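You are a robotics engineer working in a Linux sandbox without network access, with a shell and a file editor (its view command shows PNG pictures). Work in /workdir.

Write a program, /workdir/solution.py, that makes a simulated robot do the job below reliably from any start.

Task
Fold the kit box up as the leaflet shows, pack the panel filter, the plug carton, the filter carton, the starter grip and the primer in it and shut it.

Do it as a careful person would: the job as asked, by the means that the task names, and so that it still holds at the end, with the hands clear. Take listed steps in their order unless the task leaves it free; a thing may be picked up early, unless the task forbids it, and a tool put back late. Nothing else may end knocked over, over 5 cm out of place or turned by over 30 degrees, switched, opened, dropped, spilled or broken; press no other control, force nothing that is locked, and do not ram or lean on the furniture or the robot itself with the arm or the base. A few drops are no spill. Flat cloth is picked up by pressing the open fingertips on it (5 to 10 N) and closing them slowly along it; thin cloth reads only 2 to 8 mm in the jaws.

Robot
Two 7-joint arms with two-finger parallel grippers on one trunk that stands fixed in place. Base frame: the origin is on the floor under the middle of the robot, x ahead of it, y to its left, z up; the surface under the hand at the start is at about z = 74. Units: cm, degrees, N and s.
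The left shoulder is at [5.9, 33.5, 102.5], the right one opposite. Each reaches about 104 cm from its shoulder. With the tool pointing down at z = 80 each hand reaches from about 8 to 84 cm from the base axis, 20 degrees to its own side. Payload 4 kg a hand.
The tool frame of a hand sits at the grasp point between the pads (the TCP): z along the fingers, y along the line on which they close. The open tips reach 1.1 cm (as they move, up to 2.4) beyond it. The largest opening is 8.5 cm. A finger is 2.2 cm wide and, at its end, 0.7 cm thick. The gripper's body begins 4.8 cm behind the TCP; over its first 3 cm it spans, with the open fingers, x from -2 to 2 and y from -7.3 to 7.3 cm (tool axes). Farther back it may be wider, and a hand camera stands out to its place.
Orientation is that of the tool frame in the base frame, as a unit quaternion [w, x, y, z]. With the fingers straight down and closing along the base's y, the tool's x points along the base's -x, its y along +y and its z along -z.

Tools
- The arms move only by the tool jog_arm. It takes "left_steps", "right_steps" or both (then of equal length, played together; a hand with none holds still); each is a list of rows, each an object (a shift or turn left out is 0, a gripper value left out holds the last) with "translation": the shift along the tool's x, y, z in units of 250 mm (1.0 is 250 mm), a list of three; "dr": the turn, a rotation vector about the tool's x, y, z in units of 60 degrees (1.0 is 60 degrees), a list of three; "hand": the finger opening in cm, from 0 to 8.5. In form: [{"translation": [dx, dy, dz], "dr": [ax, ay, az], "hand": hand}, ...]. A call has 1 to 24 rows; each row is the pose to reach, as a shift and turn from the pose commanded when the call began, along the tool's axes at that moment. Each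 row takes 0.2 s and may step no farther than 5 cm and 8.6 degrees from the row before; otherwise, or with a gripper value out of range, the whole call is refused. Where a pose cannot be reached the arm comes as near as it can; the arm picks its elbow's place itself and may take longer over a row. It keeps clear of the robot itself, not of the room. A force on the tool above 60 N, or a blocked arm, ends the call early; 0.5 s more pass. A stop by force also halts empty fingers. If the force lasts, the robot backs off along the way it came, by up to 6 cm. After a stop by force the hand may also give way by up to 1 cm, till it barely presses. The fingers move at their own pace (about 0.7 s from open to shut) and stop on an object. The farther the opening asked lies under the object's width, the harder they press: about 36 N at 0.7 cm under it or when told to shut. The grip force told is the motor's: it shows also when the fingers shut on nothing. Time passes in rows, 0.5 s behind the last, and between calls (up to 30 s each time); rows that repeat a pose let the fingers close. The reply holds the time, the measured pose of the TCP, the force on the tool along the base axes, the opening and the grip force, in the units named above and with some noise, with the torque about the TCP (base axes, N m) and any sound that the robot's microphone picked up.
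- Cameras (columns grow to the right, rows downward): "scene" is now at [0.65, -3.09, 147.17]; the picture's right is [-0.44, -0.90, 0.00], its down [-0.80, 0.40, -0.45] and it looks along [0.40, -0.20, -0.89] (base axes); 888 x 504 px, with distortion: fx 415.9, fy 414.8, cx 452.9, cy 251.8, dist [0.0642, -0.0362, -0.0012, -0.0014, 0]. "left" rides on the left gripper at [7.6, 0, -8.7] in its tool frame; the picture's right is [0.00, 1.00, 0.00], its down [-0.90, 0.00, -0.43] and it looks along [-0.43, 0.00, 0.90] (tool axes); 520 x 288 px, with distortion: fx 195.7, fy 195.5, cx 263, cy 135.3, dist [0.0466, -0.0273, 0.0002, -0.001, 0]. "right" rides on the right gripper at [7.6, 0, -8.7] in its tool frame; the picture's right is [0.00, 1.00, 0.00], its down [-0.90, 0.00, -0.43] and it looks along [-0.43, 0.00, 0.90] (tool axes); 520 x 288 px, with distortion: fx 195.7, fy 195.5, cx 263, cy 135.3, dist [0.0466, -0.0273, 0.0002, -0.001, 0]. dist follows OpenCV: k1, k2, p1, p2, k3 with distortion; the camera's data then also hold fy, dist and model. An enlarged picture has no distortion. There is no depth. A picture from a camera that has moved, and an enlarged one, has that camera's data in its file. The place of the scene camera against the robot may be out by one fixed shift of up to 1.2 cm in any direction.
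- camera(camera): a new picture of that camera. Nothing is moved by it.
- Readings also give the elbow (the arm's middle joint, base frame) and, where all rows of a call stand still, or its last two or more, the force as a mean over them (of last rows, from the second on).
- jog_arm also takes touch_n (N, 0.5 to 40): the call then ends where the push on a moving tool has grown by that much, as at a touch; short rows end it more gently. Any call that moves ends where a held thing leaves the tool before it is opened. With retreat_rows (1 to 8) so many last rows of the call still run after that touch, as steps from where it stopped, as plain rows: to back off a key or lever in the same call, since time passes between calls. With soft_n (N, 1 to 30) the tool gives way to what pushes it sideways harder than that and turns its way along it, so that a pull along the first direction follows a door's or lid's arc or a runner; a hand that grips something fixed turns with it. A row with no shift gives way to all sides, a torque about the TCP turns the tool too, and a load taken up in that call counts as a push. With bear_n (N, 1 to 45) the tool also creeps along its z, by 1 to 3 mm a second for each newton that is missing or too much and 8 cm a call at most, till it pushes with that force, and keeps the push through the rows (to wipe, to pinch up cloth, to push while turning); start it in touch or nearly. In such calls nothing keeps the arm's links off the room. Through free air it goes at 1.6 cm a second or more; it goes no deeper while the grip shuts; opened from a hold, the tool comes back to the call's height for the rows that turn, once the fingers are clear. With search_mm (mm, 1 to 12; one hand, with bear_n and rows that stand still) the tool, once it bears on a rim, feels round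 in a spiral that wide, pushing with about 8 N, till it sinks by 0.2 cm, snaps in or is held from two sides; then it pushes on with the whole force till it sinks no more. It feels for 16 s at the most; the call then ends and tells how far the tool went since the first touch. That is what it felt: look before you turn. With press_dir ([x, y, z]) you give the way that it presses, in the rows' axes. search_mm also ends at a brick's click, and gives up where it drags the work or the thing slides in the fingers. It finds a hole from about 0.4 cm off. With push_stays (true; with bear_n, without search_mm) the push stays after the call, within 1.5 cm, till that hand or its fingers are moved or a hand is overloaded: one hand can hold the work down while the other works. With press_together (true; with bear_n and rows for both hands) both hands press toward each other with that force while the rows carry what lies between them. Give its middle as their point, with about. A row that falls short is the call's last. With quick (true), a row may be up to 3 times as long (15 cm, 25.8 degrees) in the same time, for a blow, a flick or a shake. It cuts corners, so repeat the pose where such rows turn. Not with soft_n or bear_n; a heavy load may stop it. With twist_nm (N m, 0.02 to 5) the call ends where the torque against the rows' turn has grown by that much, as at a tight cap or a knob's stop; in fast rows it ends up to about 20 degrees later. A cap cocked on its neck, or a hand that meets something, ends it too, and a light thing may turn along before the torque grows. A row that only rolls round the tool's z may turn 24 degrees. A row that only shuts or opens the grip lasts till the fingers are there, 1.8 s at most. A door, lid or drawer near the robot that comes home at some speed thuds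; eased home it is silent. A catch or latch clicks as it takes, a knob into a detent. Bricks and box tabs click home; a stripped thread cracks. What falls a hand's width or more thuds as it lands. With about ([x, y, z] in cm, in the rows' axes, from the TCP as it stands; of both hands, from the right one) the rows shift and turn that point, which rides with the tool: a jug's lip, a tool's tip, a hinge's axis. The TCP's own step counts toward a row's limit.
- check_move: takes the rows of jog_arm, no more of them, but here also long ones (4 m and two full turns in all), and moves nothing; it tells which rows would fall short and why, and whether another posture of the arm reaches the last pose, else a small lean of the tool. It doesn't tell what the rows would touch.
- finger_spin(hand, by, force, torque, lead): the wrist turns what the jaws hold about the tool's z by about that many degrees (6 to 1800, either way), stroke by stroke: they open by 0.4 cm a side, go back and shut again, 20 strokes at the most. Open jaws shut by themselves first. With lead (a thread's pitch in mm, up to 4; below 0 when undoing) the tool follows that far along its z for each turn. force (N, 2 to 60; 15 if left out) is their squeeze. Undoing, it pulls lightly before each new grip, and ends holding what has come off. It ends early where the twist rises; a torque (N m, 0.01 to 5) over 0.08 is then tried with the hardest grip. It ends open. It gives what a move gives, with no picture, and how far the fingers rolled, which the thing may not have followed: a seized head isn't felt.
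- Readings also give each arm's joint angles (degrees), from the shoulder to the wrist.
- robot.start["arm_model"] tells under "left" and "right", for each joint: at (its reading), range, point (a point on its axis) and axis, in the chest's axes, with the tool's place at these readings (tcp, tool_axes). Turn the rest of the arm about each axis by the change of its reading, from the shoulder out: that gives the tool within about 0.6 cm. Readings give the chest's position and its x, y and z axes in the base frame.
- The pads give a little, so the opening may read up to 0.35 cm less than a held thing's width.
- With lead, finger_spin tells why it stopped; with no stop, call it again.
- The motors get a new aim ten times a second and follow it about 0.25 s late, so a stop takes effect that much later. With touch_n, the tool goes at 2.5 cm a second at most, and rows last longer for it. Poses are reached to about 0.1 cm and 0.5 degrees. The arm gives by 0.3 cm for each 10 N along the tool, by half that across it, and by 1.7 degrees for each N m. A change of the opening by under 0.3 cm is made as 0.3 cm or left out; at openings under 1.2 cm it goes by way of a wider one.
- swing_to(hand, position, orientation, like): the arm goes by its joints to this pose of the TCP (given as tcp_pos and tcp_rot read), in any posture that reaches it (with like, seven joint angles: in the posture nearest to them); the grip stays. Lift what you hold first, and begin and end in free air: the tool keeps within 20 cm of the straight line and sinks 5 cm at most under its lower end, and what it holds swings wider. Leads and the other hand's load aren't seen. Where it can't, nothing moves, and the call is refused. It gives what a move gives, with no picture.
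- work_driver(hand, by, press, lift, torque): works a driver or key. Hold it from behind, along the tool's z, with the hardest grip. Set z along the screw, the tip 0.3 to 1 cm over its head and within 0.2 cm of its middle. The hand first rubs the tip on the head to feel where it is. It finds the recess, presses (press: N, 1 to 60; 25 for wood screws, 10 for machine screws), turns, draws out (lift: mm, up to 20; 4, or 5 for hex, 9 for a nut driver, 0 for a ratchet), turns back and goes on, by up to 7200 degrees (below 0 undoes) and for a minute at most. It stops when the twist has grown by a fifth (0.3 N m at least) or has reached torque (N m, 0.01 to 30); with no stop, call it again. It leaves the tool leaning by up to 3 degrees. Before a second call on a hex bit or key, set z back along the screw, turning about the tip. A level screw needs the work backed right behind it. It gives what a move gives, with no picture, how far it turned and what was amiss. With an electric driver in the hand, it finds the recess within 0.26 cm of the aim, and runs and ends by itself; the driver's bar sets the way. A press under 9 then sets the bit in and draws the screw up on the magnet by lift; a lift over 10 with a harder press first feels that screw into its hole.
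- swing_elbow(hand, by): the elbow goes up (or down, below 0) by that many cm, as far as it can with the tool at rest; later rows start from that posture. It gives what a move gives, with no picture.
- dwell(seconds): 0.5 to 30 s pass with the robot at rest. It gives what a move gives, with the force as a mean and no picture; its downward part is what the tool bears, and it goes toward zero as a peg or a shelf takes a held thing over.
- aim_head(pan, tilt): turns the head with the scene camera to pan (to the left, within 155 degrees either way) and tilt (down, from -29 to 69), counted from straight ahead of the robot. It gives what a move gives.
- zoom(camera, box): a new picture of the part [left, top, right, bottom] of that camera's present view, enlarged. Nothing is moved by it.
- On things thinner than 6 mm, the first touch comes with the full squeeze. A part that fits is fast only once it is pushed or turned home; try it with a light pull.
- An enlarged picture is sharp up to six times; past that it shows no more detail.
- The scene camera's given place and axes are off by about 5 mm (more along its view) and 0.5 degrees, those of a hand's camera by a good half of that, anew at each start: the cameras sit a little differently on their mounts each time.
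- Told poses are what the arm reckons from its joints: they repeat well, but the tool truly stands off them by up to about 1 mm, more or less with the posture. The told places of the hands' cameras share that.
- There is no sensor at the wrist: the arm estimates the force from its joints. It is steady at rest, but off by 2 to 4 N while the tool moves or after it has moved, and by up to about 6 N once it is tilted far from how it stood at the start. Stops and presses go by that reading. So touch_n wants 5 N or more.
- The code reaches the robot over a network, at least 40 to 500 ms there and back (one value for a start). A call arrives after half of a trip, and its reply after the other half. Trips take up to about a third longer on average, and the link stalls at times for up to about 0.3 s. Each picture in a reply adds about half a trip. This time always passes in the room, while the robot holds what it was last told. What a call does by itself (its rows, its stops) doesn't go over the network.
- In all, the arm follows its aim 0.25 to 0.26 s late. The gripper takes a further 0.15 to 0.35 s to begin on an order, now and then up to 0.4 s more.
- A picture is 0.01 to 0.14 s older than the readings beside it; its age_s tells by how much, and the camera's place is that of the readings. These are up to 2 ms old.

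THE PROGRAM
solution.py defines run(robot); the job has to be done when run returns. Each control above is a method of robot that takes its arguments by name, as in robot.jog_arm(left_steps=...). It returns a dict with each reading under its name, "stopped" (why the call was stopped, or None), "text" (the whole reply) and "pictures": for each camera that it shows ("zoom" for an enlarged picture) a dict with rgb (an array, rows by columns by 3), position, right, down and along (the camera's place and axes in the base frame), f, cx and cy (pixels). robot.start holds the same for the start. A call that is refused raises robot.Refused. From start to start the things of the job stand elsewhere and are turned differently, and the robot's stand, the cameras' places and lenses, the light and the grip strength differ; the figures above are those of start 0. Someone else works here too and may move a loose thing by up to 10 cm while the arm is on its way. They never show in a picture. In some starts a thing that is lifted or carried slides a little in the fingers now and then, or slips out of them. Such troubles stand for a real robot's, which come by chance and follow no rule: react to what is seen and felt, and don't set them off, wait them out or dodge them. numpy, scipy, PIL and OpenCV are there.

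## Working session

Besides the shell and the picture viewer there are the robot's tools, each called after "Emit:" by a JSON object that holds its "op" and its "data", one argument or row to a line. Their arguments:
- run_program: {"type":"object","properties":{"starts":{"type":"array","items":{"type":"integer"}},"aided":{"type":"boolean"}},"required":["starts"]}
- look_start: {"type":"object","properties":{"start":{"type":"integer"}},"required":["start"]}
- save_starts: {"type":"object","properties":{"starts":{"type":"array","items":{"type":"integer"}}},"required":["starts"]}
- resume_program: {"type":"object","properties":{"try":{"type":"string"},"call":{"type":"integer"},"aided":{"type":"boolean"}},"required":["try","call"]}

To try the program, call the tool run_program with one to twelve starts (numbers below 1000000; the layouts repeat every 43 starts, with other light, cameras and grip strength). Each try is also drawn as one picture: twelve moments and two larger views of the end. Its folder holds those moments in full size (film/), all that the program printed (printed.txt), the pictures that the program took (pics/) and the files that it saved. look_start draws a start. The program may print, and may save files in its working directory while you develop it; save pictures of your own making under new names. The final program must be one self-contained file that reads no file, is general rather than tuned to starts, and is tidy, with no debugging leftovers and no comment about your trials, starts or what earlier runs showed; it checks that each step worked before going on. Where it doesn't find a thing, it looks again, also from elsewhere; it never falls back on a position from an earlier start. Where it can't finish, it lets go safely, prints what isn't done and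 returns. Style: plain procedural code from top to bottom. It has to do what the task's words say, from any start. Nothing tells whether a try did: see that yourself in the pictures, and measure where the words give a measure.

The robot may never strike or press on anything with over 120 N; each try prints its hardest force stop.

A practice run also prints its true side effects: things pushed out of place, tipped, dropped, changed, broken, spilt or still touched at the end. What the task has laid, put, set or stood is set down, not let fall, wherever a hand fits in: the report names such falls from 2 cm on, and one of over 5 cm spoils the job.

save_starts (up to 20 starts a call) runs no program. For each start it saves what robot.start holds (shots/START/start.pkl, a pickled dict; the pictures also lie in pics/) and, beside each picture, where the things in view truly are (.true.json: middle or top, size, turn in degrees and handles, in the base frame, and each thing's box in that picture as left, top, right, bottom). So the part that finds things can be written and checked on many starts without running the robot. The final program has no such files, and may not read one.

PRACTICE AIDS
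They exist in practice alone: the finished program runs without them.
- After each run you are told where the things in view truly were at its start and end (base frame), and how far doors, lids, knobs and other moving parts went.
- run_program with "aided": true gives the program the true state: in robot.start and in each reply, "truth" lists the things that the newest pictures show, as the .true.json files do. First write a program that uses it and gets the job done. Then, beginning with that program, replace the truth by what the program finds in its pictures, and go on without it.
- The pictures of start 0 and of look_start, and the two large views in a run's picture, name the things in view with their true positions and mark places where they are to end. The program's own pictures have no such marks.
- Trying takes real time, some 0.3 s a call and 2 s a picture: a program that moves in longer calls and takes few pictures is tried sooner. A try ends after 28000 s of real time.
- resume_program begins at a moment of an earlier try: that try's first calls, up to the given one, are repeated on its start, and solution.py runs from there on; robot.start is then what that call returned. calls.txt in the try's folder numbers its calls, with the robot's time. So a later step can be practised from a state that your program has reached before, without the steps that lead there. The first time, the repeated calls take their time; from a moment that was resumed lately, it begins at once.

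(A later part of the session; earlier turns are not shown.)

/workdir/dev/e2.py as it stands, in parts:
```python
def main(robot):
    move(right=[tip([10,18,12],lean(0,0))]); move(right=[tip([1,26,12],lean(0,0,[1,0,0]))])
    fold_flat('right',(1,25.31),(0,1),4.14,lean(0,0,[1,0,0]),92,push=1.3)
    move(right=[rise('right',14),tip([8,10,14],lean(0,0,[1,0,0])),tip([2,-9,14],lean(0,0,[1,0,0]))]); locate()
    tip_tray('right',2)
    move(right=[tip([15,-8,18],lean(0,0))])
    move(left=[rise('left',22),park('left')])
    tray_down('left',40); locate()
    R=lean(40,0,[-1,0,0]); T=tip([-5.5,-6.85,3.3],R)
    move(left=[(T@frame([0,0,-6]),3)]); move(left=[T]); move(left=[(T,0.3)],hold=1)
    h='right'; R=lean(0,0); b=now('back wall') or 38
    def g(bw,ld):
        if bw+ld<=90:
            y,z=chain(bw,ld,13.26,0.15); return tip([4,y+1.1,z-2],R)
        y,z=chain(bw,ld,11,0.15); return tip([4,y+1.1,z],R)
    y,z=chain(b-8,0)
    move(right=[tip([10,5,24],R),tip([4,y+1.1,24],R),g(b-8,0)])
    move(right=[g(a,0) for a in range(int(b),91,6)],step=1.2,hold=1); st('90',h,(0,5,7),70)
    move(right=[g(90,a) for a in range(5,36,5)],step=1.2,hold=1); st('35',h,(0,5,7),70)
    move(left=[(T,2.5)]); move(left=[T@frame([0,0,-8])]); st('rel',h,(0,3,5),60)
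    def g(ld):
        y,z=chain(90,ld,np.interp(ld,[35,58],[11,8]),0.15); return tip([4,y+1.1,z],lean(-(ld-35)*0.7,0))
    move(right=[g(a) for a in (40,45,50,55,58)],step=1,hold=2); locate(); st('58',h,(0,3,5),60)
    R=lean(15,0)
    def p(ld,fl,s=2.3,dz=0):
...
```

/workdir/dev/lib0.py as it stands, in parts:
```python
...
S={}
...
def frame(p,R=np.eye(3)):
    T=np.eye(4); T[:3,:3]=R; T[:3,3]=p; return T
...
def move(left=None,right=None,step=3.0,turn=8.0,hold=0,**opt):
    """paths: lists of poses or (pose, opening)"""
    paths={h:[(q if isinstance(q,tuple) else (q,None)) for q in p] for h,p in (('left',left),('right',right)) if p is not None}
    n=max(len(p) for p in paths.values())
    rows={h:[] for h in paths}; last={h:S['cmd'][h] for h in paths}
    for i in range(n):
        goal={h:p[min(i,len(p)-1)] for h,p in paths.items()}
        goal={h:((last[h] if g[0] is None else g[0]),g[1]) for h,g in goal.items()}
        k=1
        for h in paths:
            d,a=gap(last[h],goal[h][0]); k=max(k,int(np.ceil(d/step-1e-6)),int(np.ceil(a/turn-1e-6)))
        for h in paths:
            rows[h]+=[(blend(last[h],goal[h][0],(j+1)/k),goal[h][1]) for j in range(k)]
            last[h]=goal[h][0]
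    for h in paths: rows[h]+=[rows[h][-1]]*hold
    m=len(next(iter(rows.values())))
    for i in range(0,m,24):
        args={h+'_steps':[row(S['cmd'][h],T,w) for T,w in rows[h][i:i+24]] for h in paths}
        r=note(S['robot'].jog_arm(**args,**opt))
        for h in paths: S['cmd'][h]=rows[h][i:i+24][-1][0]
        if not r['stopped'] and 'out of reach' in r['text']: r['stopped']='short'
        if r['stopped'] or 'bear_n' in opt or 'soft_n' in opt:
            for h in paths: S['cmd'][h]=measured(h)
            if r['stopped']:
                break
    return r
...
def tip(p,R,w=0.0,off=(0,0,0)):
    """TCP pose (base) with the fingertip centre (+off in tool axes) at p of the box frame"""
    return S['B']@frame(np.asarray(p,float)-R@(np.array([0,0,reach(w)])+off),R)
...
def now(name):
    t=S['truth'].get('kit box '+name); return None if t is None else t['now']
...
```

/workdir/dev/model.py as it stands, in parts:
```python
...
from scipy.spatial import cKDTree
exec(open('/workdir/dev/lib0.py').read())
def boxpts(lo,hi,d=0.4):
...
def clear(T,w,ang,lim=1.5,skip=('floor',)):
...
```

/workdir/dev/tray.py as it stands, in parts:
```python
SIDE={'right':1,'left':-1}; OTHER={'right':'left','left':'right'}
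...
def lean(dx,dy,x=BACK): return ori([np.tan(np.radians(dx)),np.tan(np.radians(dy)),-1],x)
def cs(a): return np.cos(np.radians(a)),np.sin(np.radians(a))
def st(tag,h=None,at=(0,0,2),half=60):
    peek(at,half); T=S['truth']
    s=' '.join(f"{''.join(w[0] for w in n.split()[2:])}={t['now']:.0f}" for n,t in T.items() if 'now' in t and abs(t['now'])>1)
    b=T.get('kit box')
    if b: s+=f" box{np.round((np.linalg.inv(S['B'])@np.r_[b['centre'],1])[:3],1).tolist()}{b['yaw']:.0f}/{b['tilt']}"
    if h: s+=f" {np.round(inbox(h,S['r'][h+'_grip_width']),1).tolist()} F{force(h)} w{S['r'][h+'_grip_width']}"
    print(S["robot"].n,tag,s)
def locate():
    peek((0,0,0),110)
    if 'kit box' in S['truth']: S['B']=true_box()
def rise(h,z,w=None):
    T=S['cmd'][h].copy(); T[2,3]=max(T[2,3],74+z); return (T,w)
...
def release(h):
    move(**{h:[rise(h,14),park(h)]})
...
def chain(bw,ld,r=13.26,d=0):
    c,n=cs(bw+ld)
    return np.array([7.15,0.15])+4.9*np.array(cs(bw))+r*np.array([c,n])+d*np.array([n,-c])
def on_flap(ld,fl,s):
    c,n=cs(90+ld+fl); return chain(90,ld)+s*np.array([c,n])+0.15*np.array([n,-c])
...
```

Emit:
{"op": "resume_program", "data": {
  "try": "024_start6",
  "call": 175,
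  "aided": true
}}

```text
start 6: the program ran to its end; ended at 512 s after 75 calls; force stops 0; side effects: none; picture: runs/029_start6/film.png
truly, at the start (base frame, cm): kit box middle [52.3, 0.2, 74.1], turned -94.0 degrees; panel filter middle [47.8, 22.6, 75.0], turned 95.0 degrees; kit box inside top [52.5, 0.2, 74.3], turned -94.0 degrees; plug carton middle [40.5, 37.8, 75.1], turned 4.0 degrees; filter carton middle [60.1, -32.9, 75.1], turned 4.0 degrees; starter grip middle [47.1, -21.7, 74.9], turned -60.0 degrees; primer middle [54.0, 28.0, 75.1], turned 152.0 degrees; kit box right side middle [51.4, -11.9, 74.1], turned to 0.0 degrees (shut 90.0, open 0.0); kit box right front ear middle [41.7, -11.1, 74.1], turned to -0.0 degrees (shut 90.0, open 0.0); kit box left front ear middle [43.5, 13.0, 74.1], turned to -0.0 degrees (shut 90.0, open 0.0); kit box right back ear middle [61.0, -12.6, 74.1], turned to 0.0 degrees (shut 90.0, open 0.0); kit box left side middle [53.2, 12.3, 74.1], turned to 0.0 degrees (shut 90.0, open 0.0); kit box left back ear middle [62.7, 11.6, 74.1], turned to 0.0 degrees (shut 90.0, open 0.0); kit box right lid wing middle [70.5, -12.2, 74.1], turned to 0.0 degrees (shut 90.0, open 0.0); kit box front wall middle [42.7, 0.9, 74.1], turned to -0.0 degrees (shut 90.0, open 0.0); kit box back wall middle [61.9, -0.5, 74.1], turned to -0.0 degrees (shut 90.0, open 0.0)
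truly, at the end (base frame, cm): kit box middle [39.3, 1.8, 74.1], turned -96.0 degrees; panel filter middle [47.8, 22.6, 75.0], turned 95.0 degrees; kit box inside top [39.5, 1.7, 74.3], turned -96.0 degrees; plug carton middle [40.5, 37.8, 75.1], turned 4.0 degrees; starter grip middle [47.1, -21.7, 74.9], turned -60.0 degrees; primer middle [54.0, 28.0, 75.1], turned 152.0 degrees; kit box left side middle [40.3, 11.4, 76.6], turned to 89.0 degrees (shut 90.0, open 0.0); kit box right side middle [38.3, -7.9, 76.6], turned to 89.0 degrees (shut 90.0, open 0.0); kit box left front ear middle [33.2, 9.2, 76.7], turned to 89.6 degrees (shut 90.0, open 0.0); kit box right front ear middle [31.8, -4.3, 76.7], turned to 89.6 degrees (shut 90.0, open 0.0); kit box left back ear middle [47.2, 8.0, 76.6], turned to 81.9 degrees (shut 90.0, open 0.0); kit box right back ear middle [45.7, -5.9, 76.6], turned to 82.5 degrees (shut 90.0, open 0.0); kit box wall top middle [32.5, 2.5, 79.1], turned to 83.9 degrees (shut 90.0, open 0.0); kit box inner wall middle [32.9, 2.4, 76.7], turned to 95.2 degrees (shut 90.0, open 0.0); kit box front wall middle [32.1, 2.5, 76.6], turned to 89.4 degrees (shut 90.0, open 0.0); kit box left lid wing middle [57.6, 9.2, 80.4], turned to 88.1 degrees (shut 90.0, open 0.0)
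truly, parts that move: kit box right side turns from 90 (shut) to 0 (open) degrees: 0 at the start, 0 to 89.3 on the way, 89 at the end; kit box right front ear turns from 90 (shut) to 0 (open) degrees: -0 at the start, -0 to 89.6 on the way, 89.6 at the end; kit box left front ear turns from 90 (shut) to 0 (open) degrees: -0 at the start, -0 to 89.6 on the way, 89.6 at the end; kit box right back ear turns from 90 (shut) to 0 (open) degrees: 0 at the start, 0 to 85.1 on the way, 82.5 at the end; kit box left side turns from 90 (shut) to 0 (open) degrees: 0 at the start, 0 to 89.3 on the way, 89 at the end; kit box left back ear turns from 90 (shut) to 0 (open) degrees: 0 at the start, 0 to 89.3 on the way, 81.9 at the end; kit box right lid wing turns from 90 (shut) to 0 (open) degrees: 0 at the start, 0 to 93.4 on the way, 93.4 at the end; kit box front wall turns from 90 (shut) to 0 (open) degrees: -0 at the start, -0 to 90.5 on the way, 89.4 at the end
=90 ls=89 rfe=90 rs=89 lbe=84 bw=34 box[0.0, 0.6, 0.1]-96/0 [-3.0, -6.8, 5.2] F[-0.2, 0.7, 3.7] w0.0
210 90 wt=86 iw=95 fw=90 ls=89 rfe=90 lbe=82 rlw=93 rbe=82 l=-3 box[-0.0, 0.1, 0.2]-96/0 [4.1, 9.3, 16.3] F[-0.4, -0.1, -1.0] w0.0
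212 35 wt=86 iw=95 fw=90 ls=89 rfe=90 lbe=82 rbe=82 rs=89 bw=23 box[-0.0, 0.1, 0.2]-96/0 [4.1, 2.0, 14.2] F[-0.3, 1.1, -0.7] w0.0
215 rel lfe=90 ls=89 wt=84 iw=95 fw=89 rbe=82 rs=89 rfe=90 lbe=82 box[-0.0, 0.1, 0.1]-96/0 [4.1, 2.1, 14.2] F[-0.8, 1.7, -1.7] w0.0
218 58 lfe=90 rs=89 rbe=82 ls=89 wt=84 rfe=90 iw=95 fw=89 bw=24 box[-0.0, 0.0, 0.1]-96/0 [4.1, 1.5, 9.5] F[-1.8, 0.4, -2.6] w0.0
221 touch wt=84 rs=89 rbe=82 lfe=90 iw=95 fw=89 rfe=90 bw=24 ls=89 box[-0.0, 0.0, 0.1]-96/0 [-3.0, -7.5, 10.8] F[-0.3, 0.5, 0.5] w0.0
224 brace bw=24 lbe=85 rbe=85 wt=84 l=-3 lfe=90 iw=95 fw=89 rlw=93 box[0.0, -0.1, 0.1]-96/0 [0.1, 8.4, 2.6] F[-1.8, 0.9, -3.0] w7.07
226 62,75 bw=24 lbe=85 rbe=85 wt=84 l=-3 lfe=90 iw=95 fw=89 rlw=93 box[0.0, -0.1, 0.1]-96/0 [-3.0, -7.3, 9.8] F[-1.2, -0.0, 1.5] w0.0
228 64,90 bw=24 wt=84 lbe=85 rbe=85 lfe=90 iw=95 l=-3 fw=89 ls=89 box[0.0, -0.1, 0.1]-96/0 [-3.0, -7.0, 9.0] F[-0.5, -0.3, 1.0] w0.0
230 66,102 bw=24 wt=84 lbe=85 rbe=85 lfe=90 iw=95 fw=89 l=-3 ls=89 box[0.0, -0.1, 0.1]-96/0 [-3.0, -6.6, 8.2] F[-1.0, 0.4, 0.4] w0.0
232 70,102 bw=24 wt=84 lbe=85 rbe=85 iw=95 fw=89 l=-3 ls=89 rfe=90 box[0.0, -0.1, 0.1]-96/0 [-3.0, -6.8, 7.4] F[-2.2, -0.0, 0.3] w0.0
234 74,100 bw=24 wt=84 iw=95 fw=89 lbe=85 rbe=85 l=-3 ls=89 rfe=90 box[0.0, -0.2, 0.1]-96/0 [-2.9, -7.1, 6.5] F[-0.9, -0.4, 1.0] w0.0
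236 78,98 bw=24 wt=84 iw=95 fw=89 lbe=85 rbe=84 l=-2 ls=89 rfe=90 box[0.0, -0.2, 0.1]-96/0 [-3.0, -7.2, 5.6] F[-1.3, -0.6, 0.6] w0.0
238 back bw=24 wt=84 fw=89 iw=95 lbe=85 rbe=84 l=-2 ls=89 rfe=90 box[0.0, -0.2, 0.1]-96/0 [-3.0, -8.4, 5.6] F[-1.4, -0.2, 0.7] w0.0
240 above wt=84 iw=95 fw=89 lfe=90 ls=89 rfe=90 rlw=93 lbe=82 rbe=82 box[0.0, -0.2, 0.1]-96/0 [-2.0, -3.4, 10.4] F[-1.1, -0.3, -0.4] w0.0
242 pressed wt=84 iw=95 fw=89 lfe=90 ls=89 rfe=90 lbe=82 rs=89 rlw=93 box[0.0, -0.2, 0.1]-96/0 [-2.0, -3.5, 5.0] F[-0.9, 0.7, -0.9] w0.0
246 end ls=89 rs=89 lfe=90 rfe=90 lbe=82 rbe=82 wt=84 iw=95 fw=89 box[0.0, -0.2, 0.1]-96/0 [20.1, -4.0, 18.0] F[-2.6, 0.5, -2.1] w0.0
248 end ls=89 rs=89 lfe=90 rfe=90 lbe=82 rbe=82 wt=84 iw=95 fw=89 box[0.0, -0.2, 0.1]-96/0 [20.1, -4.0, 18.0] F[-2.6, 0.5, -2.1] w0.0
250 end ls=89 rs=89 lfe=90 rfe=90 lbe=82 rbe=82 wt=84 iw=95 fw=89 box[0.0, -0.2, 0.1]-96/0 [20.1, -4.0, 18.0] F[-2.6, 0.5, -2.1] w0.0
```

```bash
cd /workdir; head -14 runs/029_start6/printed.txt | cut -c1-170; ls runs/029_start6/pics | grep png | tr '\n' ' '
```

```text
   TXT 4.20 times; it has an f, cx and cy of its own
err [0.03 0.08 0.22]
182 lift lf=43 llw=88 rlw=93 lbe=82 rbe=82 ls=89 rs=89 box[-0.6, -0.4, 0.2]-97/0 [1.3, 28.4, 2.8] F[0.2, 9.3, 2.1] w0.0
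184 up lf=68 llw=88 rlw=93 lbe=82 rbe=82 ls=89 rs=89 box[-0.6, -0.4, 0.2]-97/0 [1.2, 26.8, 3.9] F[0.0, 6.6, 4.1] w0.0
186 over lf=73 llw=88 rlw=93 lbe=82 rbe=82 ls=89 rs=89 box[-0.6, -0.4, 0.2]-97/0 [1.2, 26.5, 4.0] F[1.5, 6.9, 5.8] w0.0
188 rest llw=88 lf=37 rlw=93 lbe=82 rbe=82 ls=89 rs=89 box[-0.6, -0.4, 0.2]-97/0
193 45 fw=90 iw=93 wt=86 llw=88 lf=37 bw=38 lbe=85 rs=89 box[0.0, 2.2, 4.5]-96/38 [2.1, -3.5, 9.7] F[-0.5, -6.5, 3.0] w0.0
195 90 fw=90 iw=93 wt=86 llw=88 lf=37 lbe=89 bw=86 rs=89 box[-0.1, 7.3, 7.3]-96/86 [1.9, 7.3, 14.6] F[4.6, -3.7, 34.4] w0.0
197 free llw=88 lf=37 wt=86 fw=89 bw=34 iw=93 lbe=84 rlw=93 box[0.1, 1.9, 4.1]-96/34 [2.1, -6.5, 17.9] F[-1.0, 0.2, -2.7] w0.0
202 down wt=86 iw=93 fw=89 lfe=90 ls=89 rfe=90 rs=89 lbe=84 bw=34 box[0.0, 0.6, 0.1]-96/0 [-3.0, -6.8, 5.2] F[-0.2, 0.7, 3.7] w0.0
210 90 wt=86 iw=95 fw=90 ls=89 rfe=90 lbe=82 rlw=93 rbe=82 l=-3 box[-0.0, 0.1, 0.2]-96/0 [4.1, 9.3, 16.3] F[-0.4, -0.1, -1.0] w0.0
212 35 wt=86 iw=95 fw=90 ls=89 rfe=90 lbe=82 rbe=82 rs=89 bw=23 box[-0.0, 0.1, 0.2]-96/0 [4.1, 2.0, 14.2] F[-0.3, 1.1, -0.7] w0.0
215 rel lfe=90 ls=89 wt=84 iw=95 fw=89 rbe=82 rs=89 rfe=90 lbe=82 box[-0.0, 0.1, 0.1]-96/0 [4.1, 2.1, 14.2] F[-0.8, 1.7, -1.7] w0.0
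218 58 lfe=90 rs=89 rbe=82 ls=89 wt=84 rfe=90 iw=95 fw=89 bw=24 box[-0.0, 0.0, 0.1]-96/0 [4.1, 1.5, 9.5] F[-1.8, 0.4, -2.6] w0.0
216_zoom.png 222_scene.png 223_zoom.png 225_zoom.png 227_zoom.png 229_zoom.png 231_zoom.png 235_zoom.png 237_zoom.png 239_zoom.png 245_zoom.png 247_zoom.png 254_zoom.png 256_zoom.png 259_zoom.png 261_zoom.png 262_zoom.png 265_zoom.png 268_zoom.png 271_zoom.png 273_zoom.png 275_zoom.png 277_zoom.png 279_zoom.png 281_zoom.png 283_zoom.png 285_zoom.png 287_zoom.png 292_zoom.png 295_zoom.png 298_zoom.png 
```

```bash
cd /workdir; python3 - <<'E'
s=open('dev/e2.py').read()
i=s.index("    move(right=[rise('right',14),tip([8,10")
s='''def main(robot):
    R=lean(0,0,[1,0,0]); W=4.14
    f=lambda x,z: tip([1,25.31+x+0.65-0.08,z-0.2],R)
    move(right=[f(W*cs(a)[0]-1.0,W*cs(a)[1]-0.3) for a in (80,90)],step=0.4,hold=1); st('over','right',(0,18,0))
    move(right=[f(1.5,3.8),f(2.5,3.5),f(2.5,8)],step=1); st('rest','right',(0,18,0))
'''+s[i:]
s=s.replace("y,z=chain(b-8,0)","y,z=chain(b-8,0); y+=1.5").replace("tip([4,y+1.1,24],R),g(b-8,0)]","tip([4,y+1.1,24],R),tip([4,y+1.1,z-1],R),g(b-4,0)]")
open('dev/e2.py','w').write(s)
E
./mk e2 29 184
```

```text
/workdir/runs/029_start6
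```

Emit:
{"op": "resume_program", "data": {
  "try": "029_start6",
  "call": 184,
  "aided": true
}}

```text
start 6: the program ran to its end; ended at 516 s after 67 calls; force stops 0; side effects: kit box on the floor; picture: runs/030_start6/film.png
truly, at the start (base frame, cm): kit box middle [52.3, 0.2, 74.1], turned -94.0 degrees; panel filter middle [47.8, 22.6, 75.0], turned 95.0 degrees; kit box inside top [52.5, 0.2, 74.3], turned -94.0 degrees; plug carton middle [40.5, 37.8, 75.1], turned 4.0 degrees; filter carton middle [60.1, -32.9, 75.1], turned 4.0 degrees; starter grip middle [47.1, -21.7, 74.9], turned -60.0 degrees; primer middle [54.0, 28.0, 75.1], turned 152.0 degrees; kit box right side middle [51.4, -11.9, 74.1], turned to 0.0 degrees (shut 90.0, open 0.0); kit box right front ear middle [41.7, -11.1, 74.1], turned to -0.0 degrees (shut 90.0, open 0.0); kit box left front ear middle [43.5, 13.0, 74.1], turned to -0.0 degrees (shut 90.0, open 0.0); kit box right back ear middle [61.0, -12.6, 74.1], turned to 0.0 degrees (shut 90.0, open 0.0); kit box left side middle [53.2, 12.3, 74.1], turned to 0.0 degrees (shut 90.0, open 0.0); kit box left back ear middle [62.7, 11.6, 74.1], turned to 0.0 degrees (shut 90.0, open 0.0); kit box right lid wing middle [70.5, -12.2, 74.1], turned to 0.0 degrees (shut 90.0, open 0.0); kit box front wall middle [42.7, 0.9, 74.1], turned to -0.0 degrees (shut 90.0, open 0.0); kit box back wall middle [61.9, -0.5, 74.1], turned to -0.0 degrees (shut 90.0, open 0.0)
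truly, at the end (base frame, cm): kit box middle [35.1, -7.2, 0.1], turned -77.0 degrees; panel filter middle [47.8, 22.6, 75.0], turned 95.0 degrees; kit box inside top [35.3, -7.2, 0.3], turned -77.0 degrees; filter carton middle [60.1, -32.9, 75.1], turned 4.0 degrees; starter grip middle [47.1, -21.7, 74.9], turned -60.0 degrees; primer middle [54.0, 28.0, 75.1], turned 152.0 degrees
truly, parts that move: kit box right side turns from 90 (shut) to 0 (open) degrees: 0 at the start, 0 to 89.3 on the way, 89 at the end; kit box right front ear turns from 90 (shut) to 0 (open) degrees: -0 at the start, -0 to 89.6 on the way, 89.6 at the end; kit box left front ear turns from 90 (shut) to 0 (open) degrees: -0 at the start, -0 to 89.6 on the way, 89.6 at the end; kit box right back ear turns from 90 (shut) to 0 (open) degrees: 0 at the start, 0 to 88.8 on the way, 85.5 at the end; kit box left side turns from 90 (shut) to 0 (open) degrees: 0 at the start, 0 to 89.3 on the way, 89 at the end; kit box left back ear turns from 90 (shut) to 0 (open) degrees: 0 at the start, 0 to 90 on the way, 85.5 at the end; kit box right lid wing turns from 90 (shut) to 0 (open) degrees: 0 at the start, 0 to 93.4 on the way, 93.4 at the end; kit box front wall turns from 90 (shut) to 0 (open) degrees: -0 at the start, -0 to 90.5 on the way, 89.4 at the end
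   TXT 4.20 times; it has an f, cx and cy of its own
187 over lf=91 llw=88 rlw=93 lbe=82 rbe=82 ls=89 rs=89 box[-0.6, -0.4, 0.2]-97/0 [1.1, 25.1, 4.2] F[1.5, 2.9, 4.6] w0.0
189 rest llw=88 lf=46 rlw=93 lbe=82 rbe=82 ls=89 rs=89 box[-0.6, -0.4, 0.2]-97/0 [1.0, 28.4, 8.0] F[0.9, -0.5, -3.1] w0.0
194 45 fw=90 iw=93 wt=86 llw=88 lf=46 bw=38 lbe=85 rs=89 box[-0.1, 2.2, 4.6]-96/38 [2.0, -3.5, 9.8] F[0.2, -10.4, 4.4] w0.0
196 90 fw=90 iw=93 wt=86 llw=88 lf=46 lbe=89 bw=86 rs=89 box[-0.1, 7.3, 7.3]-96/86 [1.9, 7.3, 14.5] F[3.5, -2.3, 33.8] w0.0
198 free llw=88 lf=46 wt=86 fw=89 bw=34 iw=93 lbe=84 rlw=93 box[-0.0, 1.9, 4.2]-96/34 [2.1, -6.4, 18.0] F[-0.1, -0.1, -3.3] w0.0
203 down wt=86 iw=93 fw=89 lfe=90 ls=89 rfe=90 rs=89 lbe=84 bw=34 box[0.0, 0.5, 0.1]-96/0 [-3.0, -6.7, 5.3] F[-0.7, 0.8, 2.6] w0.0
211 90 lf=46 wt=85 iw=95 fw=90 ls=89 l=6 rlw=93 lbe=89 rfe=90 box[-0.0, 0.1, 0.2]-96/0 [4.0, 9.5, 16.3] F[0.6, 1.1, -2.0] w0.0
213 35 lf=46 wt=85 l=34 iw=95 fw=90 ls=89 rlw=93 llw=88 lbe=90 box[0.0, -0.0, 0.2]-96/0 [4.1, 2.2, 14.2] F[-0.5, -0.1, -0.6] w0.0
216 rel l=19 lf=46 rlw=93 ls=89 llw=88 lfe=90 bw=74 rbe=88 wt=84 box[-0.7, -4.0, 0.6]-106/11 [4.1, 2.2, 14.2] F[-1.2, -0.8, -1.0] w0.0
219 58  box[6.7, 13.0, -65.6]-81/58 [3.4, 15.6, 9.4] F[-0.6, 0.8, -1.6] w0.0
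222 touch  box[8.7, 10.8, -73.9]-77/0 [-3.0, -7.5, 10.9] F[-1.2, -0.8, 0.3] w0.0
225 brace  box[8.7, 10.8, -73.9]-77/0 [0.1, 8.5, 2.5] F[-0.5, 1.4, -2.2] w7.07
227 62,75  box[8.7, 10.8, -73.9]-77/0 [-3.0, -7.3, 9.8] F[-0.9, 0.5, 0.6] w0.0
229 64,90  box[8.7, 10.8, -73.9]-77/0 [-3.0, -7.0, 8.9] F[-1.0, -0.0, 0.2] w0.0
231 66,102  box[8.7, 10.8, -73.9]-77/0 [-2.9, -6.6, 8.3] F[-1.1, -0.0, -0.1] w0.0
233 70,102  box[8.7, 10.8, -73.9]-77/0 [-3.0, -6.8, 7.4] F[-0.3, -0.7, 0.1] w0.0
235 74,100  box[8.7, 10.8, -73.9]-77/0 [-3.0, -7.0, 6.5] F[-0.1, -0.8, 1.4] w0.0
237 78,98  box[8.7, 10.8, -73.9]-77/0 [-3.0, -7.2, 5.5] F[-1.0, -0.9, -0.2] w0.0
239 back  box[8.7, 10.8, -73.9]-77/0 [-3.0, -8.4, 5.6] F[-1.0, -0.4, -0.4] w0.0
241 above  box[8.7, 10.8, -73.9]-77/0 [-2.0, -3.5, 10.4] F[-1.8, 0.1, 0.2] w0.0
243 pressed  box[8.7, 10.8, -73.9]-77/0 [-2.0, -3.4, 5.0] F[-0.4, -0.1, 1.4] w0.0
247 end  box[8.7, 10.8, -73.9]-77/0 [20.1, -4.0, 17.9] F[-1.8, 0.2, -1.3] w0.0
249 end  box[8.7, 10.8, -73.9]-77/0 [20.1, -4.0, 17.9] F[-1.8, 0.2, -1.3] w0.0
251 end  box[8.7, 10.8, -73.9]-77/0 [20.1, -4.0, 17.9] F[-1.8, 0.2, -1.3] w0.0
```

```bash
cd /workdir
cat > dev/e2.py <<'E'
def shift_box(h,d):
    R=lean(0,0,[SIDE[h],0,0]); f=lambda y,z: tip([0,-6.85+y,z],R)
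    move(**{h:[(f(0,10),3.5)]}); move(**{h:[f(0,2.5)]}); move(**{h:[(f(0,2.5),0.3)]},hold=1)
    move(**{h:[f(d,2.5)]},step=1.5,hold=1); move(**{h:[(f(d,2.5),3.5)]}); move(**{h:[f(d,11)]})
    S['B']=S['B']@frame([0,d,0]); locate()
def main(robot):
    move(left=[rise('left',11)]); locate()
    shift_box('left',11)
    R=lean(20,38,[-1,0,0]); f=lambda z: tip([-1,-7.0,z],R)
    move(left=[(f(10),0),f(6.5)],hold=1); move(left=[f(4.3)],step=0.5,hold=2); st('hold','left',(0,5,7),70)
    h='right'; R=lean(0,0); b=now('back wall') or 34
    def g(bw,ld):
        if bw+ld<=90:
            y,z=chain(bw,ld,13.26,0.15); return tip([2,y+1.1,z-2],R)
        y,z=chain(bw,ld,11,0.15); return tip([2,y+1.1,z],R)
    y,z=chain(b-8,0); y+=1.5
    move(right=[tip([10,5,24],R),tip([2,y+1.1,24],R),tip([2,y+1.1,z-1],R),g(b-4,0)])
    move(right=[g(a,0) for a in range(int(b),91,6)],step=1.2,hold=1); st('90',h,(0,5,7),70)
    move(right=[g(90,a) for a in range(5,21,5)],step=1.2,hold=1); st('20',h,(0,5,7),70)
    move(right=[g(90,a) for a in range(25,66,5)],step=1.2,hold=2); st('65',h,(0,5,7),70)
    move(right=[g(90,a) for a in range(60,4,-5)]+[g(80,0)],step=1.2,hold=2); st('back',h,(0,5,7),70)
    move(right=[rise(h,24)]); move(left=[f(8),tip([-12,-10,14],lean(0,0))]); locate(); st('rest',None,(0,5,7),70)
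E
./mk e2 30 203
```

```text
/workdir/runs/030_start6
```

Emit:
{"op": "resume_program", "data": {
  "try": "030_start6",
  "call": 203,
  "aided": true
}}

```text
start 6: the program ran to its end; ended at 431 s after 26 calls; force stops 0; side effects: none; picture: runs/031_start6/film.png
truly, at the start (base frame, cm): kit box middle [52.3, 0.2, 74.1], turned -94.0 degrees; panel filter middle [47.8, 22.6, 75.0], turned 95.0 degrees; kit box inside top [52.5, 0.2, 74.3], turned -94.0 degrees; plug carton middle [40.5, 37.8, 75.1], turned 4.0 degrees; filter carton middle [60.1, -32.9, 75.1], turned 4.0 degrees; starter grip middle [47.1, -21.7, 74.9], turned -60.0 degrees; primer middle [54.0, 28.0, 75.1], turned 152.0 degrees; kit box right side middle [51.4, -11.9, 74.1], turned to 0.0 degrees (shut 90.0, open 0.0); kit box right front ear middle [41.7, -11.1, 74.1], turned to -0.0 degrees (shut 90.0, open 0.0); kit box left front ear middle [43.5, 13.0, 74.1], turned to -0.0 degrees (shut 90.0, open 0.0); kit box right back ear middle [61.0, -12.6, 74.1], turned to 0.0 degrees (shut 90.0, open 0.0); kit box left side middle [53.2, 12.3, 74.1], turned to 0.0 degrees (shut 90.0, open 0.0); kit box left back ear middle [62.7, 11.6, 74.1], turned to 0.0 degrees (shut 90.0, open 0.0); kit box right lid wing middle [70.5, -12.2, 74.1], turned to 0.0 degrees (shut 90.0, open 0.0); kit box front wall middle [42.7, 0.9, 74.1], turned to -0.0 degrees (shut 90.0, open 0.0); kit box back wall middle [61.9, -0.5, 74.1], turned to -0.0 degrees (shut 90.0, open 0.0)
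truly, at the end (base frame, cm): kit box middle [50.6, 0.3, 74.1], turned -97.0 degrees; panel filter middle [47.8, 22.6, 75.0], turned 95.0 degrees; kit box inside top [50.8, 0.3, 74.3], turned -97.0 degrees; plug carton middle [40.5, 37.8, 75.1], turned 4.0 degrees; filter carton middle [60.1, -32.9, 75.1], turned 4.0 degrees; starter grip middle [47.1, -21.7, 74.9], turned -60.0 degrees; primer middle [54.0, 28.0, 75.1], turned 152.0 degrees; kit box wall top middle [43.8, 1.1, 79.1], turned to 84.0 degrees (shut 90.0, open 0.0); kit box left side middle [51.8, 9.9, 76.6], turned to 89.0 degrees (shut 90.0, open 0.0); kit box lid flap middle [74.1, -2.5, 85.0], turned to 44.9 degrees (shut 90.0, open 0.0); kit box front wall middle [43.5, 1.1, 76.6], turned to 89.4 degrees (shut 90.0, open 0.0); kit box inner wall middle [44.2, 1.0, 76.7], turned to 95.1 degrees (shut 90.0, open 0.0); kit box right lid wing middle [66.1, -10.7, 81.6], turned to 93.4 degrees (shut 90.0, open 0.0); kit box lid middle [67.7, -1.7, 79.8], turned to -0.6 degrees (shut 90.0, open 0.0); kit box left lid wing middle [68.2, 7.5, 81.6], turned to 88.1 degrees (shut 90.0, open 0.0); kit box right back ear middle [56.9, -7.5, 76.6], turned to 83.1 degrees (shut 90.0, open 0.0)
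truly, parts that move: kit box right side turns from 90 (shut) to 0 (open) degrees: 0 at the start, 0 to 89.3 on the way, 89 at the end; kit box right front ear turns from 90 (shut) to 0 (open) degrees: -0 at the start, -0 to 89.6 on the way, 89.6 at the end; kit box left front ear turns from 90 (shut) to 0 (open) degrees: -0 at the start, -0 to 90.4 on the way, 89.6 at the end; kit box right back ear turns from 90 (shut) to 0 (open) degrees: 0 at the start, 0 to 84 on the way, 83.1 at the end; kit box left side turns from 90 (shut) to 0 (open) degrees: 0 at the start, 0 to 89.3 on the way, 89 at the end; kit box left back ear turns from 90 (shut) to 0 (open) degrees: 0 at the start, 0 to 89.3 on the way, 83.1 at the end; kit box right lid wing turns from 90 (shut) to 0 (open) degrees: 0 at the start, 0 to 93.4 on the way, 93.4 at the end; kit box front wall turns from 90 (shut) to 0 (open) degrees: -0 at the start, -0 to 90.5 on the way, 89.4 at the end
   TXT 3.61 times; it has an f, cx and cy of its own
216 hold wt=84 fw=90 iw=95 lfe=90 ls=89 rs=89 lbe=84 rbe=84 bw=34 llw=88 box[-0.0, 0.0, 0.1]-96/0 [-0.9, -6.7, 5.5] F[-5.9, -3.5, 23.7] w0.0
   TXT right hand out of reach, approached as far as the arm can: row 15 (row 15: joint 4 at its end (1 is at the shoulder); short by 2.3 cm and 0.0 degrees)
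   TXT right hand out of reach, approached as far as the arm can: row 13 (row 13: joint 4 at its end (1 is at the shoulder); short by 1.2 cm and 0.0 degrees)
219 90 wt=84 lf=45 fw=90 iw=95 lfe=90 rlw=93 ls=89 llw=88 rs=89 box[-0.0, 0.1, 0.1]-96/0 [2.7, 22.4, 11.1] F[-0.7, 1.1, 0.5] w0.0
221 20 wt=84 fw=90 iw=95 lfe=90 ls=89 rs=89 rbe=83 lbe=83 bw=30 rlw=93 box[-0.0, 0.1, 0.1]-96/0 [2.1, 4.6, 15.5] F[-0.7, 0.7, -1.7] w0.0
223 65 wt=84 fw=90 iw=95 lfe=90 rs=89 ls=89 rbe=83 bw=30 lbe=83 box[-0.0, 0.1, 0.1]-96/0 [2.1, -1.7, 9.9] F[-2.4, 2.0, -0.9] w0.0
225 back wt=84 fw=90 iw=95 lfe=90 ls=89 rlw=93 lf=45 rs=89 llw=88 box[-0.0, 0.1, 0.1]-96/0 [2.1, 11.6, 16.1] F[-0.7, -2.2, -1.7] w0.0
229 rest lfe=90 wt=84 ls=89 lf=45 fw=89 iw=95 rlw=93 llw=88 rbe=83 box[-0.0, 0.0, 0.1]-97/0
```

```bash
cd /workdir; cat > tmp/c.py <<'E'
exec(open('/workdir/dev/model.py').read()); exec(open('/workdir/dev/tray.py').read())
base=dict(fw=90,wt=90,iw=90,ls=90,rs=90,lbe=90,rbe=90,lfe=90,rfe=90,lw=90,rw=90,bw=90,flap=46)
for X,dx,dy in ((-1,20,38),(-5,35,25),(-6,40,25),(-6,45,20),(-7,45,25),(-5,35,32)):
  for xv in ([-1,0,0],[0,-1,0],[0,1,0]):
    T=tip([X,-6.9,5.5],lean(dx,dy,xv))
    print(X,dx,dy,xv,[(l,clear(T,0,dict(base,lid=l),0.6,('floor','fw','wt','iw','ls','lfe'))) for l in (50,56,62) ], (T[:3,3]-31*T[:3,2]).round(0))
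E
python3 tmp/c.py
```

```text
-1 20 38 [-1, 0, 0] [(50, ['links-flap:0.0']), (56, ['links-flap:-0.1']), (62, ['finger-flap:0.6', 'links-flap:-0.1'])] [-10. -27.  31.]
-1 20 38 [0, -1, 0] [(50, []), (56, []), (62, ['links-flap:-0.1'])] [-10. -27.  31.]
-1 20 38 [0, 1, 0] [(50, []), (56, []), (62, ['links-flap:-0.1'])] [-10. -27.  31.]
-5 35 25 [-1, 0, 0] [(50, ['links-flap:-0.0']), (56, ['links-flap:-0.1']), (62, ['links-lid:0.5', 'links-flap:-0.1'])] [-23. -19.  31.]
-5 35 25 [0, -1, 0] [(50, []), (56, ['links-flap:-0.1']), (62, ['links-flap:-0.1'])] [-23. -19.  31.]
-5 35 25 [0, 1, 0] [(50, []), (56, ['links-flap:-0.1']), (62, ['links-flap:-0.1'])] [-23. -19.  31.]
-6 40 25 [-1, 0, 0] [(50, []), (56, ['links-flap:0.4']), (62, ['links-flap:-0.1'])] [-26. -18.  30.]
-6 40 25 [0, -1, 0] [(50, []), (56, ['links-flap:-0.1']), (62, ['links-flap:-0.1'])] [-26. -18.  30.]
-6 40 25 [0, 1, 0] [(50, []), (56, ['links-flap:-0.1']), (62, ['links-flap:-0.1'])] [-26. -18.  30.]
-6 45 20 [-1, 0, 0] [(50, []), (56, []), (62, ['links-lid:0.3', 'links-flap:-0.0'])] [-29. -15.  28.]
-6 45 20 [0, -1, 0] [(50, ['links-flap:0.3']), (56, ['links-flap:-0.1']), (62, ['links-flap:-0.1'])] [-29. -15.  28.]
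-6 45 20 [0, 1, 0] [(50, ['links-flap:0.3']), (56, ['links-flap:-0.1']), (62, ['links-flap:-0.1'])] [-29. -15.  28.]
-7 45 25 [-1, 0, 0] [(50, []), (56, []), (62, ['links-flap:0.6'])] [-29. -17.  28.]
-7 45 25 [0, -1, 0] [(50, []), (56, []), (62, ['links-flap:0.5'])] [-29. -17.  28.]
-7 45 25 [0, 1, 0] [(50, []), (56, []), (62, ['links-flap:0.5'])] [-29. -17.  28.]
-5 35 32 [-1, 0, 0] [(50, ['links-flap:-0.0']), (56, ['links-flap:-0.1']), (62, ['links-flap:-0.1'])] [-22. -22.  30.]
-5 35 32 [0, -1, 0] [(50, []), (56, ['links-flap:0.0']), (62, ['links-flap:-0.1'])] [-22. -22.  30.]
-5 35 32 [0, 1, 0] [(50, []), (56, ['links-flap:0.0']), (62, ['links-flap:-0.1'])] [-22. -22.  30.]
```

```bash
cd /workdir; python3 - <<'E'
s=open('dev/e2.py').read()
i=s.index("def main")
open('dev/tray.py','a').write(s[:i])
s='''def main(robot):
    move(left=[rise('left',11)]); locate()
    shift_box('left',4.5)
    RH=lean(45,24,[-1,0,0]); f=lambda z: tip([-6.5,-7.0,z],RH)
    move(left=[(f(10),0),f(6.8)],hold=1); move(left=[f(4.7)],step=0.5,hold=2); st('hold','left',(0,5,7),70)
    h='right'; R=lean(0,0); b=now('back wall') or 34; X=0
    def g(bw,ld):
        if bw+ld<=90:
            y,z=chain(bw,ld,13.26,0.15); return tip([X,y+1.1,z-2],R)
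        y,z=chain(bw,ld,np.interp(ld,[25,55],[11,8.5]),0.15); return tip([X,y+1.1,z+0.01*max(ld-35,0)],lean(-max(ld-35,0)*0.7,0))
    y,z=chain(b-8,0); y+=1.2
    move(right=[tip([10,5,24],R),tip([X,y+1.1,20],R),tip([X,y+1.1,z-1],R),g(b-4,0)])
    move(right=[g(a,0) for a in range(int(b),91,6)],step=1.2,hold=1); st('90',h,(0,5,7),70)
    move(right=[g(90,a) for a in range(5,21,5)],step=1.2,hold=1); st('20',h,(0,5,7),70)
    move(right=[g(90,a) for a in (25,30,35,40,45,50,56)],step=1.2,hold=2); st('56',h,(0,5,7),70)
    move(left=[f(6.5)],step=0.5); move(left=[f(6.5)@frame([0,0,-9])]); st('rel',h,(0,3,5),60)
    move(right=[g(90,60)],step=1,hold=2); locate()
    R=lean(15,0)
    def p(ld,fl,s=2.3,dz=0):
        y,z=on_flap(ld,fl,s); return tip([-4,y-1.1,z+dz+0.15],R)
    move(left=[(tip([-14,-9,16],R),0),p(60,46,dz=3)]); move(left=[p(60,46),p(62,52)],step=0.6,hold=1); st('touch','left',(0,0,5),60)
    R2=lean(0,0)
    move(right=[rise(h,15),(tip([0,9.5,14],R2),7),tip([0,9.5,2.5],R2,7)]); move(right=[tip([0,8.4,2.5],R2,7)],step=0.5,hold=1); st('brace',h,(0,0,5),60)
    for ld,fl in ((63,75),(64,90),(66,102),(70,102),(74,100),(78,98)):
        move(left=[p(ld,fl)],step=0.4,hold=2); st(f'{ld},{fl}','left',(0,0,5),60)
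    T=S['cmd']['left']; U=frame(T[:3,3]+S['B'][:3,:3]@[0,-1.2,0],T[:3,:3])
    move(left=[U],step=0.4,hold=3); st('back','left',(0,0,5),60)
    move(left=[rise('left',14),tip([-2,-3.5,10.5],R2)],right=[rise('right',12),(tip([14,9,14],R2),0)]); st('above','left',(0,0,5),60)
    move(left=[tip([-2,-3.5,5.1],R2)],step=0.5,hold=3); st('pressed','left',(0,0,5),60)
    move(left=[tip([-2,-3.5,8],R2)],step=0.5); release('left'); release('right'); st('end',h,(0,0,5),45)
    robot.dwell(seconds=30); robot.dwell(seconds=30); st('end',h,(0,0,5),45)
'''
open('dev/e2.py','w').write(s)
E
./mk e2 30 203
```

```text
/workdir/runs/030_start6
```

Emit:
{"op": "resume_program", "data": {
  "try": "030_start6",
  "call": 203,
  "aided": true
}}

```text
start 6: the program ran to its end; ended at 526 s after 57 calls; force stops 0; side effects: none; picture: runs/032_start6/film.png
truly, at the start (base frame, cm): kit box middle [52.3, 0.2, 74.1], turned -94.0 degrees; panel filter middle [47.8, 22.6, 75.0], turned 95.0 degrees; kit box inside top [52.5, 0.2, 74.3], turned -94.0 degrees; plug carton middle [40.5, 37.8, 75.1], turned 4.0 degrees; filter carton middle [60.1, -32.9, 75.1], turned 4.0 degrees; starter grip middle [47.1, -21.7, 74.9], turned -60.0 degrees; primer middle [54.0, 28.0, 75.1], turned 152.0 degrees; kit box right side middle [51.4, -11.9, 74.1], turned to 0.0 degrees (shut 90.0, open 0.0); kit box right front ear middle [41.7, -11.1, 74.1], turned to -0.0 degrees (shut 90.0, open 0.0); kit box left front ear middle [43.5, 13.0, 74.1], turned to -0.0 degrees (shut 90.0, open 0.0); kit box right back ear middle [61.0, -12.6, 74.1], turned to 0.0 degrees (shut 90.0, open 0.0); kit box left side middle [53.2, 12.3, 74.1], turned to 0.0 degrees (shut 90.0, open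 0.0); kit box left back ear middle [62.7, 11.6, 74.1], turned to 0.0 degrees (shut 90.0, open 0.0); kit box right lid wing middle [70.5, -12.2, 74.1], turned to 0.0 degrees (shut 90.0, open 0.0); kit box front wall middle [42.7, 0.9, 74.1], turned to -0.0 degrees (shut 90.0, open 0.0); kit box back wall middle [61.9, -0.5, 74.1], turned to -0.0 degrees (shut 90.0, open 0.0)
truly, at the end (base frame, cm): kit box middle [43.5, 1.3, 74.1], turned -96.0 degrees; panel filter middle [47.8, 22.6, 75.0], turned 95.0 degrees; kit box inside top [43.7, 1.3, 74.3], turned -96.0 degrees; plug carton middle [40.5, 37.8, 75.1], turned 4.0 degrees; filter carton middle [60.1, -32.9, 75.1], turned 4.0 degrees; starter grip middle [47.1, -21.7, 74.9], turned -60.0 degrees; primer middle [54.0, 28.0, 75.1], turned 152.0 degrees; kit box left side middle [44.6, 10.9, 76.6], turned to 89.0 degrees (shut 90.0, open 0.0); kit box right side middle [42.5, -8.3, 76.6], turned to 89.0 degrees (shut 90.0, open 0.0); kit box left front ear middle [37.4, 8.8, 76.7], turned to 89.6 degrees (shut 90.0, open 0.0); kit box right front ear middle [36.0, -4.7, 76.7], turned to 89.6 degrees (shut 90.0, open 0.0); kit box left back ear middle [51.4, 7.5, 76.6], turned to 81.9 degrees (shut 90.0, open 0.0); kit box right back ear middle [49.9, -6.4, 76.6], turned to 82.5 degrees (shut 90.0, open 0.0); kit box wall top middle [36.7, 2.0, 79.1], turned to 84.2 degrees (shut 90.0, open 0.0); kit box inner wall middle [37.1, 2.0, 76.7], turned to 94.9 degrees (shut 90.0, open 0.0); kit box front wall middle [36.4, 2.1, 76.6], turned to 89.4 degrees (shut 90.0, open 0.0)
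truly, parts that move: kit box right side turns from 90 (shut) to 0 (open) degrees: 0 at the start, 0 to 89 on the way, 89 at the end; kit box right front ear turns from 90 (shut) to 0 (open) degrees: -0 at the start, -0 to 89.6 on the way, 89.6 at the end; kit box left front ear turns from 90 (shut) to 0 (open) degrees: -0 at the start, -0 to 89.6 on the way, 89.6 at the end; kit box right back ear turns from 90 (shut) to 0 (open) degrees: 0 at the start, 0 to 85.8 on the way, 82.5 at the end; kit box left side turns from 90 (shut) to 0 (open) degrees: 0 at the start, 0 to 89 on the way, 89 at the end; kit box left back ear turns from 90 (shut) to 0 (open) degrees: 0 at the start, 0 to 85.9 on the way, 81.9 at the end; kit box right lid wing turns from 90 (shut) to 0 (open) degrees: 0 at the start, 0 to 93.4 on the way, 93.4 at the end; kit box front wall turns from 90 (shut) to 0 (open) degrees: -0 at the start, -0 to 90.5 on the way, 89.4 at the end
proached as far as the arm can: row 15 (row 15: joint 4 at its end (1 is at the shoulder); short by 1.7 cm and 0.0 degrees)
220 90 wt=84 ls=89 fw=90 iw=95 lbe=82 l=-2 rlw=93 llw=88 bw=24 rbe=82 box[-0.0, 0.1, 0.2]-96/0 [0.0, 9.3, 16.3] F[-1.8, 1.7, -2.3] w0.0
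222 20 wt=84 ls=89 fw=90 iw=95 lbe=82 rbe=82 bw=24 rs=89 l=-2 rlw=93 box[-0.0, 0.1, 0.2]-96/0 [0.0, 4.6, 15.5] F[-1.9, -0.2, -1.6] w0.0
224 56 wt=84 ls=89 fw=90 iw=95 rbe=82 rs=89 lbe=82 bw=24 l=-2 rlw=93 box[-0.0, 0.1, 0.2]-96/0 [0.1, 1.3, 10.2] F[0.5, 0.1, -0.5] w0.0
227 rel wt=84 iw=95 fw=89 rbe=82 rs=89 lbe=82 bw=24 lfe=90 rfe=90 ls=89 box[0.0, -0.0, 0.1]-96/0 [0.1, 1.3, 10.2] F[-0.7, -0.2, -2.0] w0.0
232 touch wt=84 lfe=90 iw=95 fw=89 rbe=82 rs=89 rfe=90 lbe=82 bw=24 ls=89 box[-0.0, 0.0, 0.1]-96/0 [-4.0, -7.7, 10.5] F[-0.6, 0.0, 0.5] w0.0
235 brace bw=25 rbe=86 lbe=86 wt=84 l=-2 lfe=90 iw=95 fw=89 rlw=93 rs=89 box[0.0, -0.1, 0.1]-96/0 [0.1, 8.4, 2.5] F[-2.3, -0.4, -2.1] w7.07
237 63,75 bw=25 rbe=86 lbe=86 wt=84 l=-2 lfe=90 iw=95 fw=89 ls=89 rlw=93 box[0.0, -0.2, 0.1]-96/0 [-4.0, -7.4, 9.5] F[-1.0, 0.1, 0.1] w0.0
239 64,90 bw=25 rbe=86 lbe=86 wt=84 lfe=90 l=-2 iw=95 fw=89 ls=89 rlw=93 box[0.0, -0.2, 0.1]-96/0 [-4.0, -7.0, 8.9] F[-0.9, -0.9, -0.2] w0.0
241 66,102 bw=25 wt=84 rbe=85 lbe=86 lfe=90 iw=95 fw=89 l=-2 ls=89 rlw=93 box[0.0, -0.2, 0.2]-96/0 [-4.0, -6.6, 8.2] F[-1.0, -0.9, -0.7] w0.0
243 70,102 bw=25 wt=84 rbe=85 lbe=85 lfe=90 iw=95 fw=89 l=-2 ls=89 rlw=93 box[0.0, -0.2, 0.1]-96/0 [-4.0, -6.8, 7.3] F[-1.0, 1.0, 0.3] w0.0
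245 74,100 bw=25 wt=84 lfe=90 rbe=85 lbe=85 iw=95 fw=89 l=-2 ls=89 rlw=93 box[0.0, -0.2, 0.1]-96/0 [-4.0, -7.0, 6.5] F[-0.1, 0.2, -0.4] w0.0
247 78,98 bw=25 wt=84 iw=95 fw=89 rbe=85 lbe=85 l=-2 ls=89 rfe=90 rlw=93 box[0.0, -0.2, 0.1]-96/0 [-3.9, -7.2, 5.6] F[-0.0, 0.3, -0.1] w0.0
249 back bw=25 wt=84 fw=89 iw=95 rbe=85 lbe=85 l=-2 ls=89 rfe=90 rlw=93 box[0.0, -0.2, 0.1]-96/0 [-4.0, -8.3, 5.6] F[-1.1, -0.8, -0.8] w0.0
251 above wt=84 iw=95 fw=89 lfe=90 ls=89 rlw=93 rfe=90 lbe=82 rbe=82 rs=89 box[0.0, -0.3, 0.1]-96/0 [-2.0, -3.4, 10.4] F[-1.2, 0.3, -0.7] w0.0
253 pressed wt=84 iw=95 fw=89 lfe=90 ls=89 rfe=90 lbe=82 rs=89 rlw=93 bw=25 box[0.0, -0.3, 0.1]-96/0 [-2.0, -3.5, 5.0] F[-0.4, 0.3, 0.1] w0.0
257 end ls=89 rs=89 lfe=90 rfe=90 lbe=82 rbe=82 wt=84 iw=95 fw=89 llw=88 box[0.0, -0.3, 0.1]-96/0 [20.1, -4.0, 18.0] F[-1.5, 0.1, -2.8] w0.0
260 end ls=89 rs=89 lfe=90 rfe=90 lbe=82 rbe=82 wt=84 iw=95 fw=89 llw=88 box[0.0, -0.3, 0.1]-96/0 [20.1, -4.0, 18.0] F[-1.5, 0.1, -2.8] w0.0
```

```bash
cd /workdir; python3 - <<'E'
s=open('dev/e2.py').read()
i=s.index("    h='right'; R=lean(0,0); b=now")
s="def main(robot):\n    RH=lean(45,24,[-1,0,0]); f=lambda z: tip([-6.5,-7.0,z],RH)\n"+s[i:]
s=s.replace("h='right'; R=lean(0,0); b=now","h='right'; R=lean(-25,0); b=now").replace("z+0.01*max(ld-35,0)],lean(-max(ld-35,0)*0.7,0))","z+0.25],R)").replace("tip([X,y+1.1,20],R)","tip([X,y+1.1,17],R)")
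open('dev/e2.py','w').write(s)
s=open('dev/lib0.py').read()
s=s.replace("r['stopped']='short'","r['stopped']='short'; raise RuntimeError('short')")
open('dev/lib0.py','w').write(s)
E
head -4 runs/032_start6/printed.txt | cut -c1-200;  ./mk e2 32 215; sed -n '213,217p' runs/032_start6/calls.txt
```

```text
   TXT 3.61 times; it has an f, cx and cy of its own
216 hold wt=84 ls=89 fw=90 iw=95 lbe=84 bw=34 rs=89 rbe=84 llw=88 box[-0.0, 0.1, 0.2]-96/0 [-6.5, -6.8, 5.9] F[-5.7, 0.8, 35.2] w0.0
   TXT right hand out of reach, approached as far as the arm can: row 15 (row 15: joint 4 at its end (1 is at the shoulder); short by 1.7 cm and 0.0 degrees)
220 90 wt=84 ls=89 fw=90 iw=95 lbe=82 l=-2 rlw=93 llw=88 bw=24 rbe=82 box[-0.0, 0.1, 0.2]-96/0 [0.0, 9.3, 16.3] F[-1.8, 1.7, -2.3] w0.0
/workdir/runs/032_start6
213 396.4 s zoom
214 399.6 s jog_arm
215 401.7 s jog_arm
216 401.9 s zoom
217 406.2 s jog_arm
```

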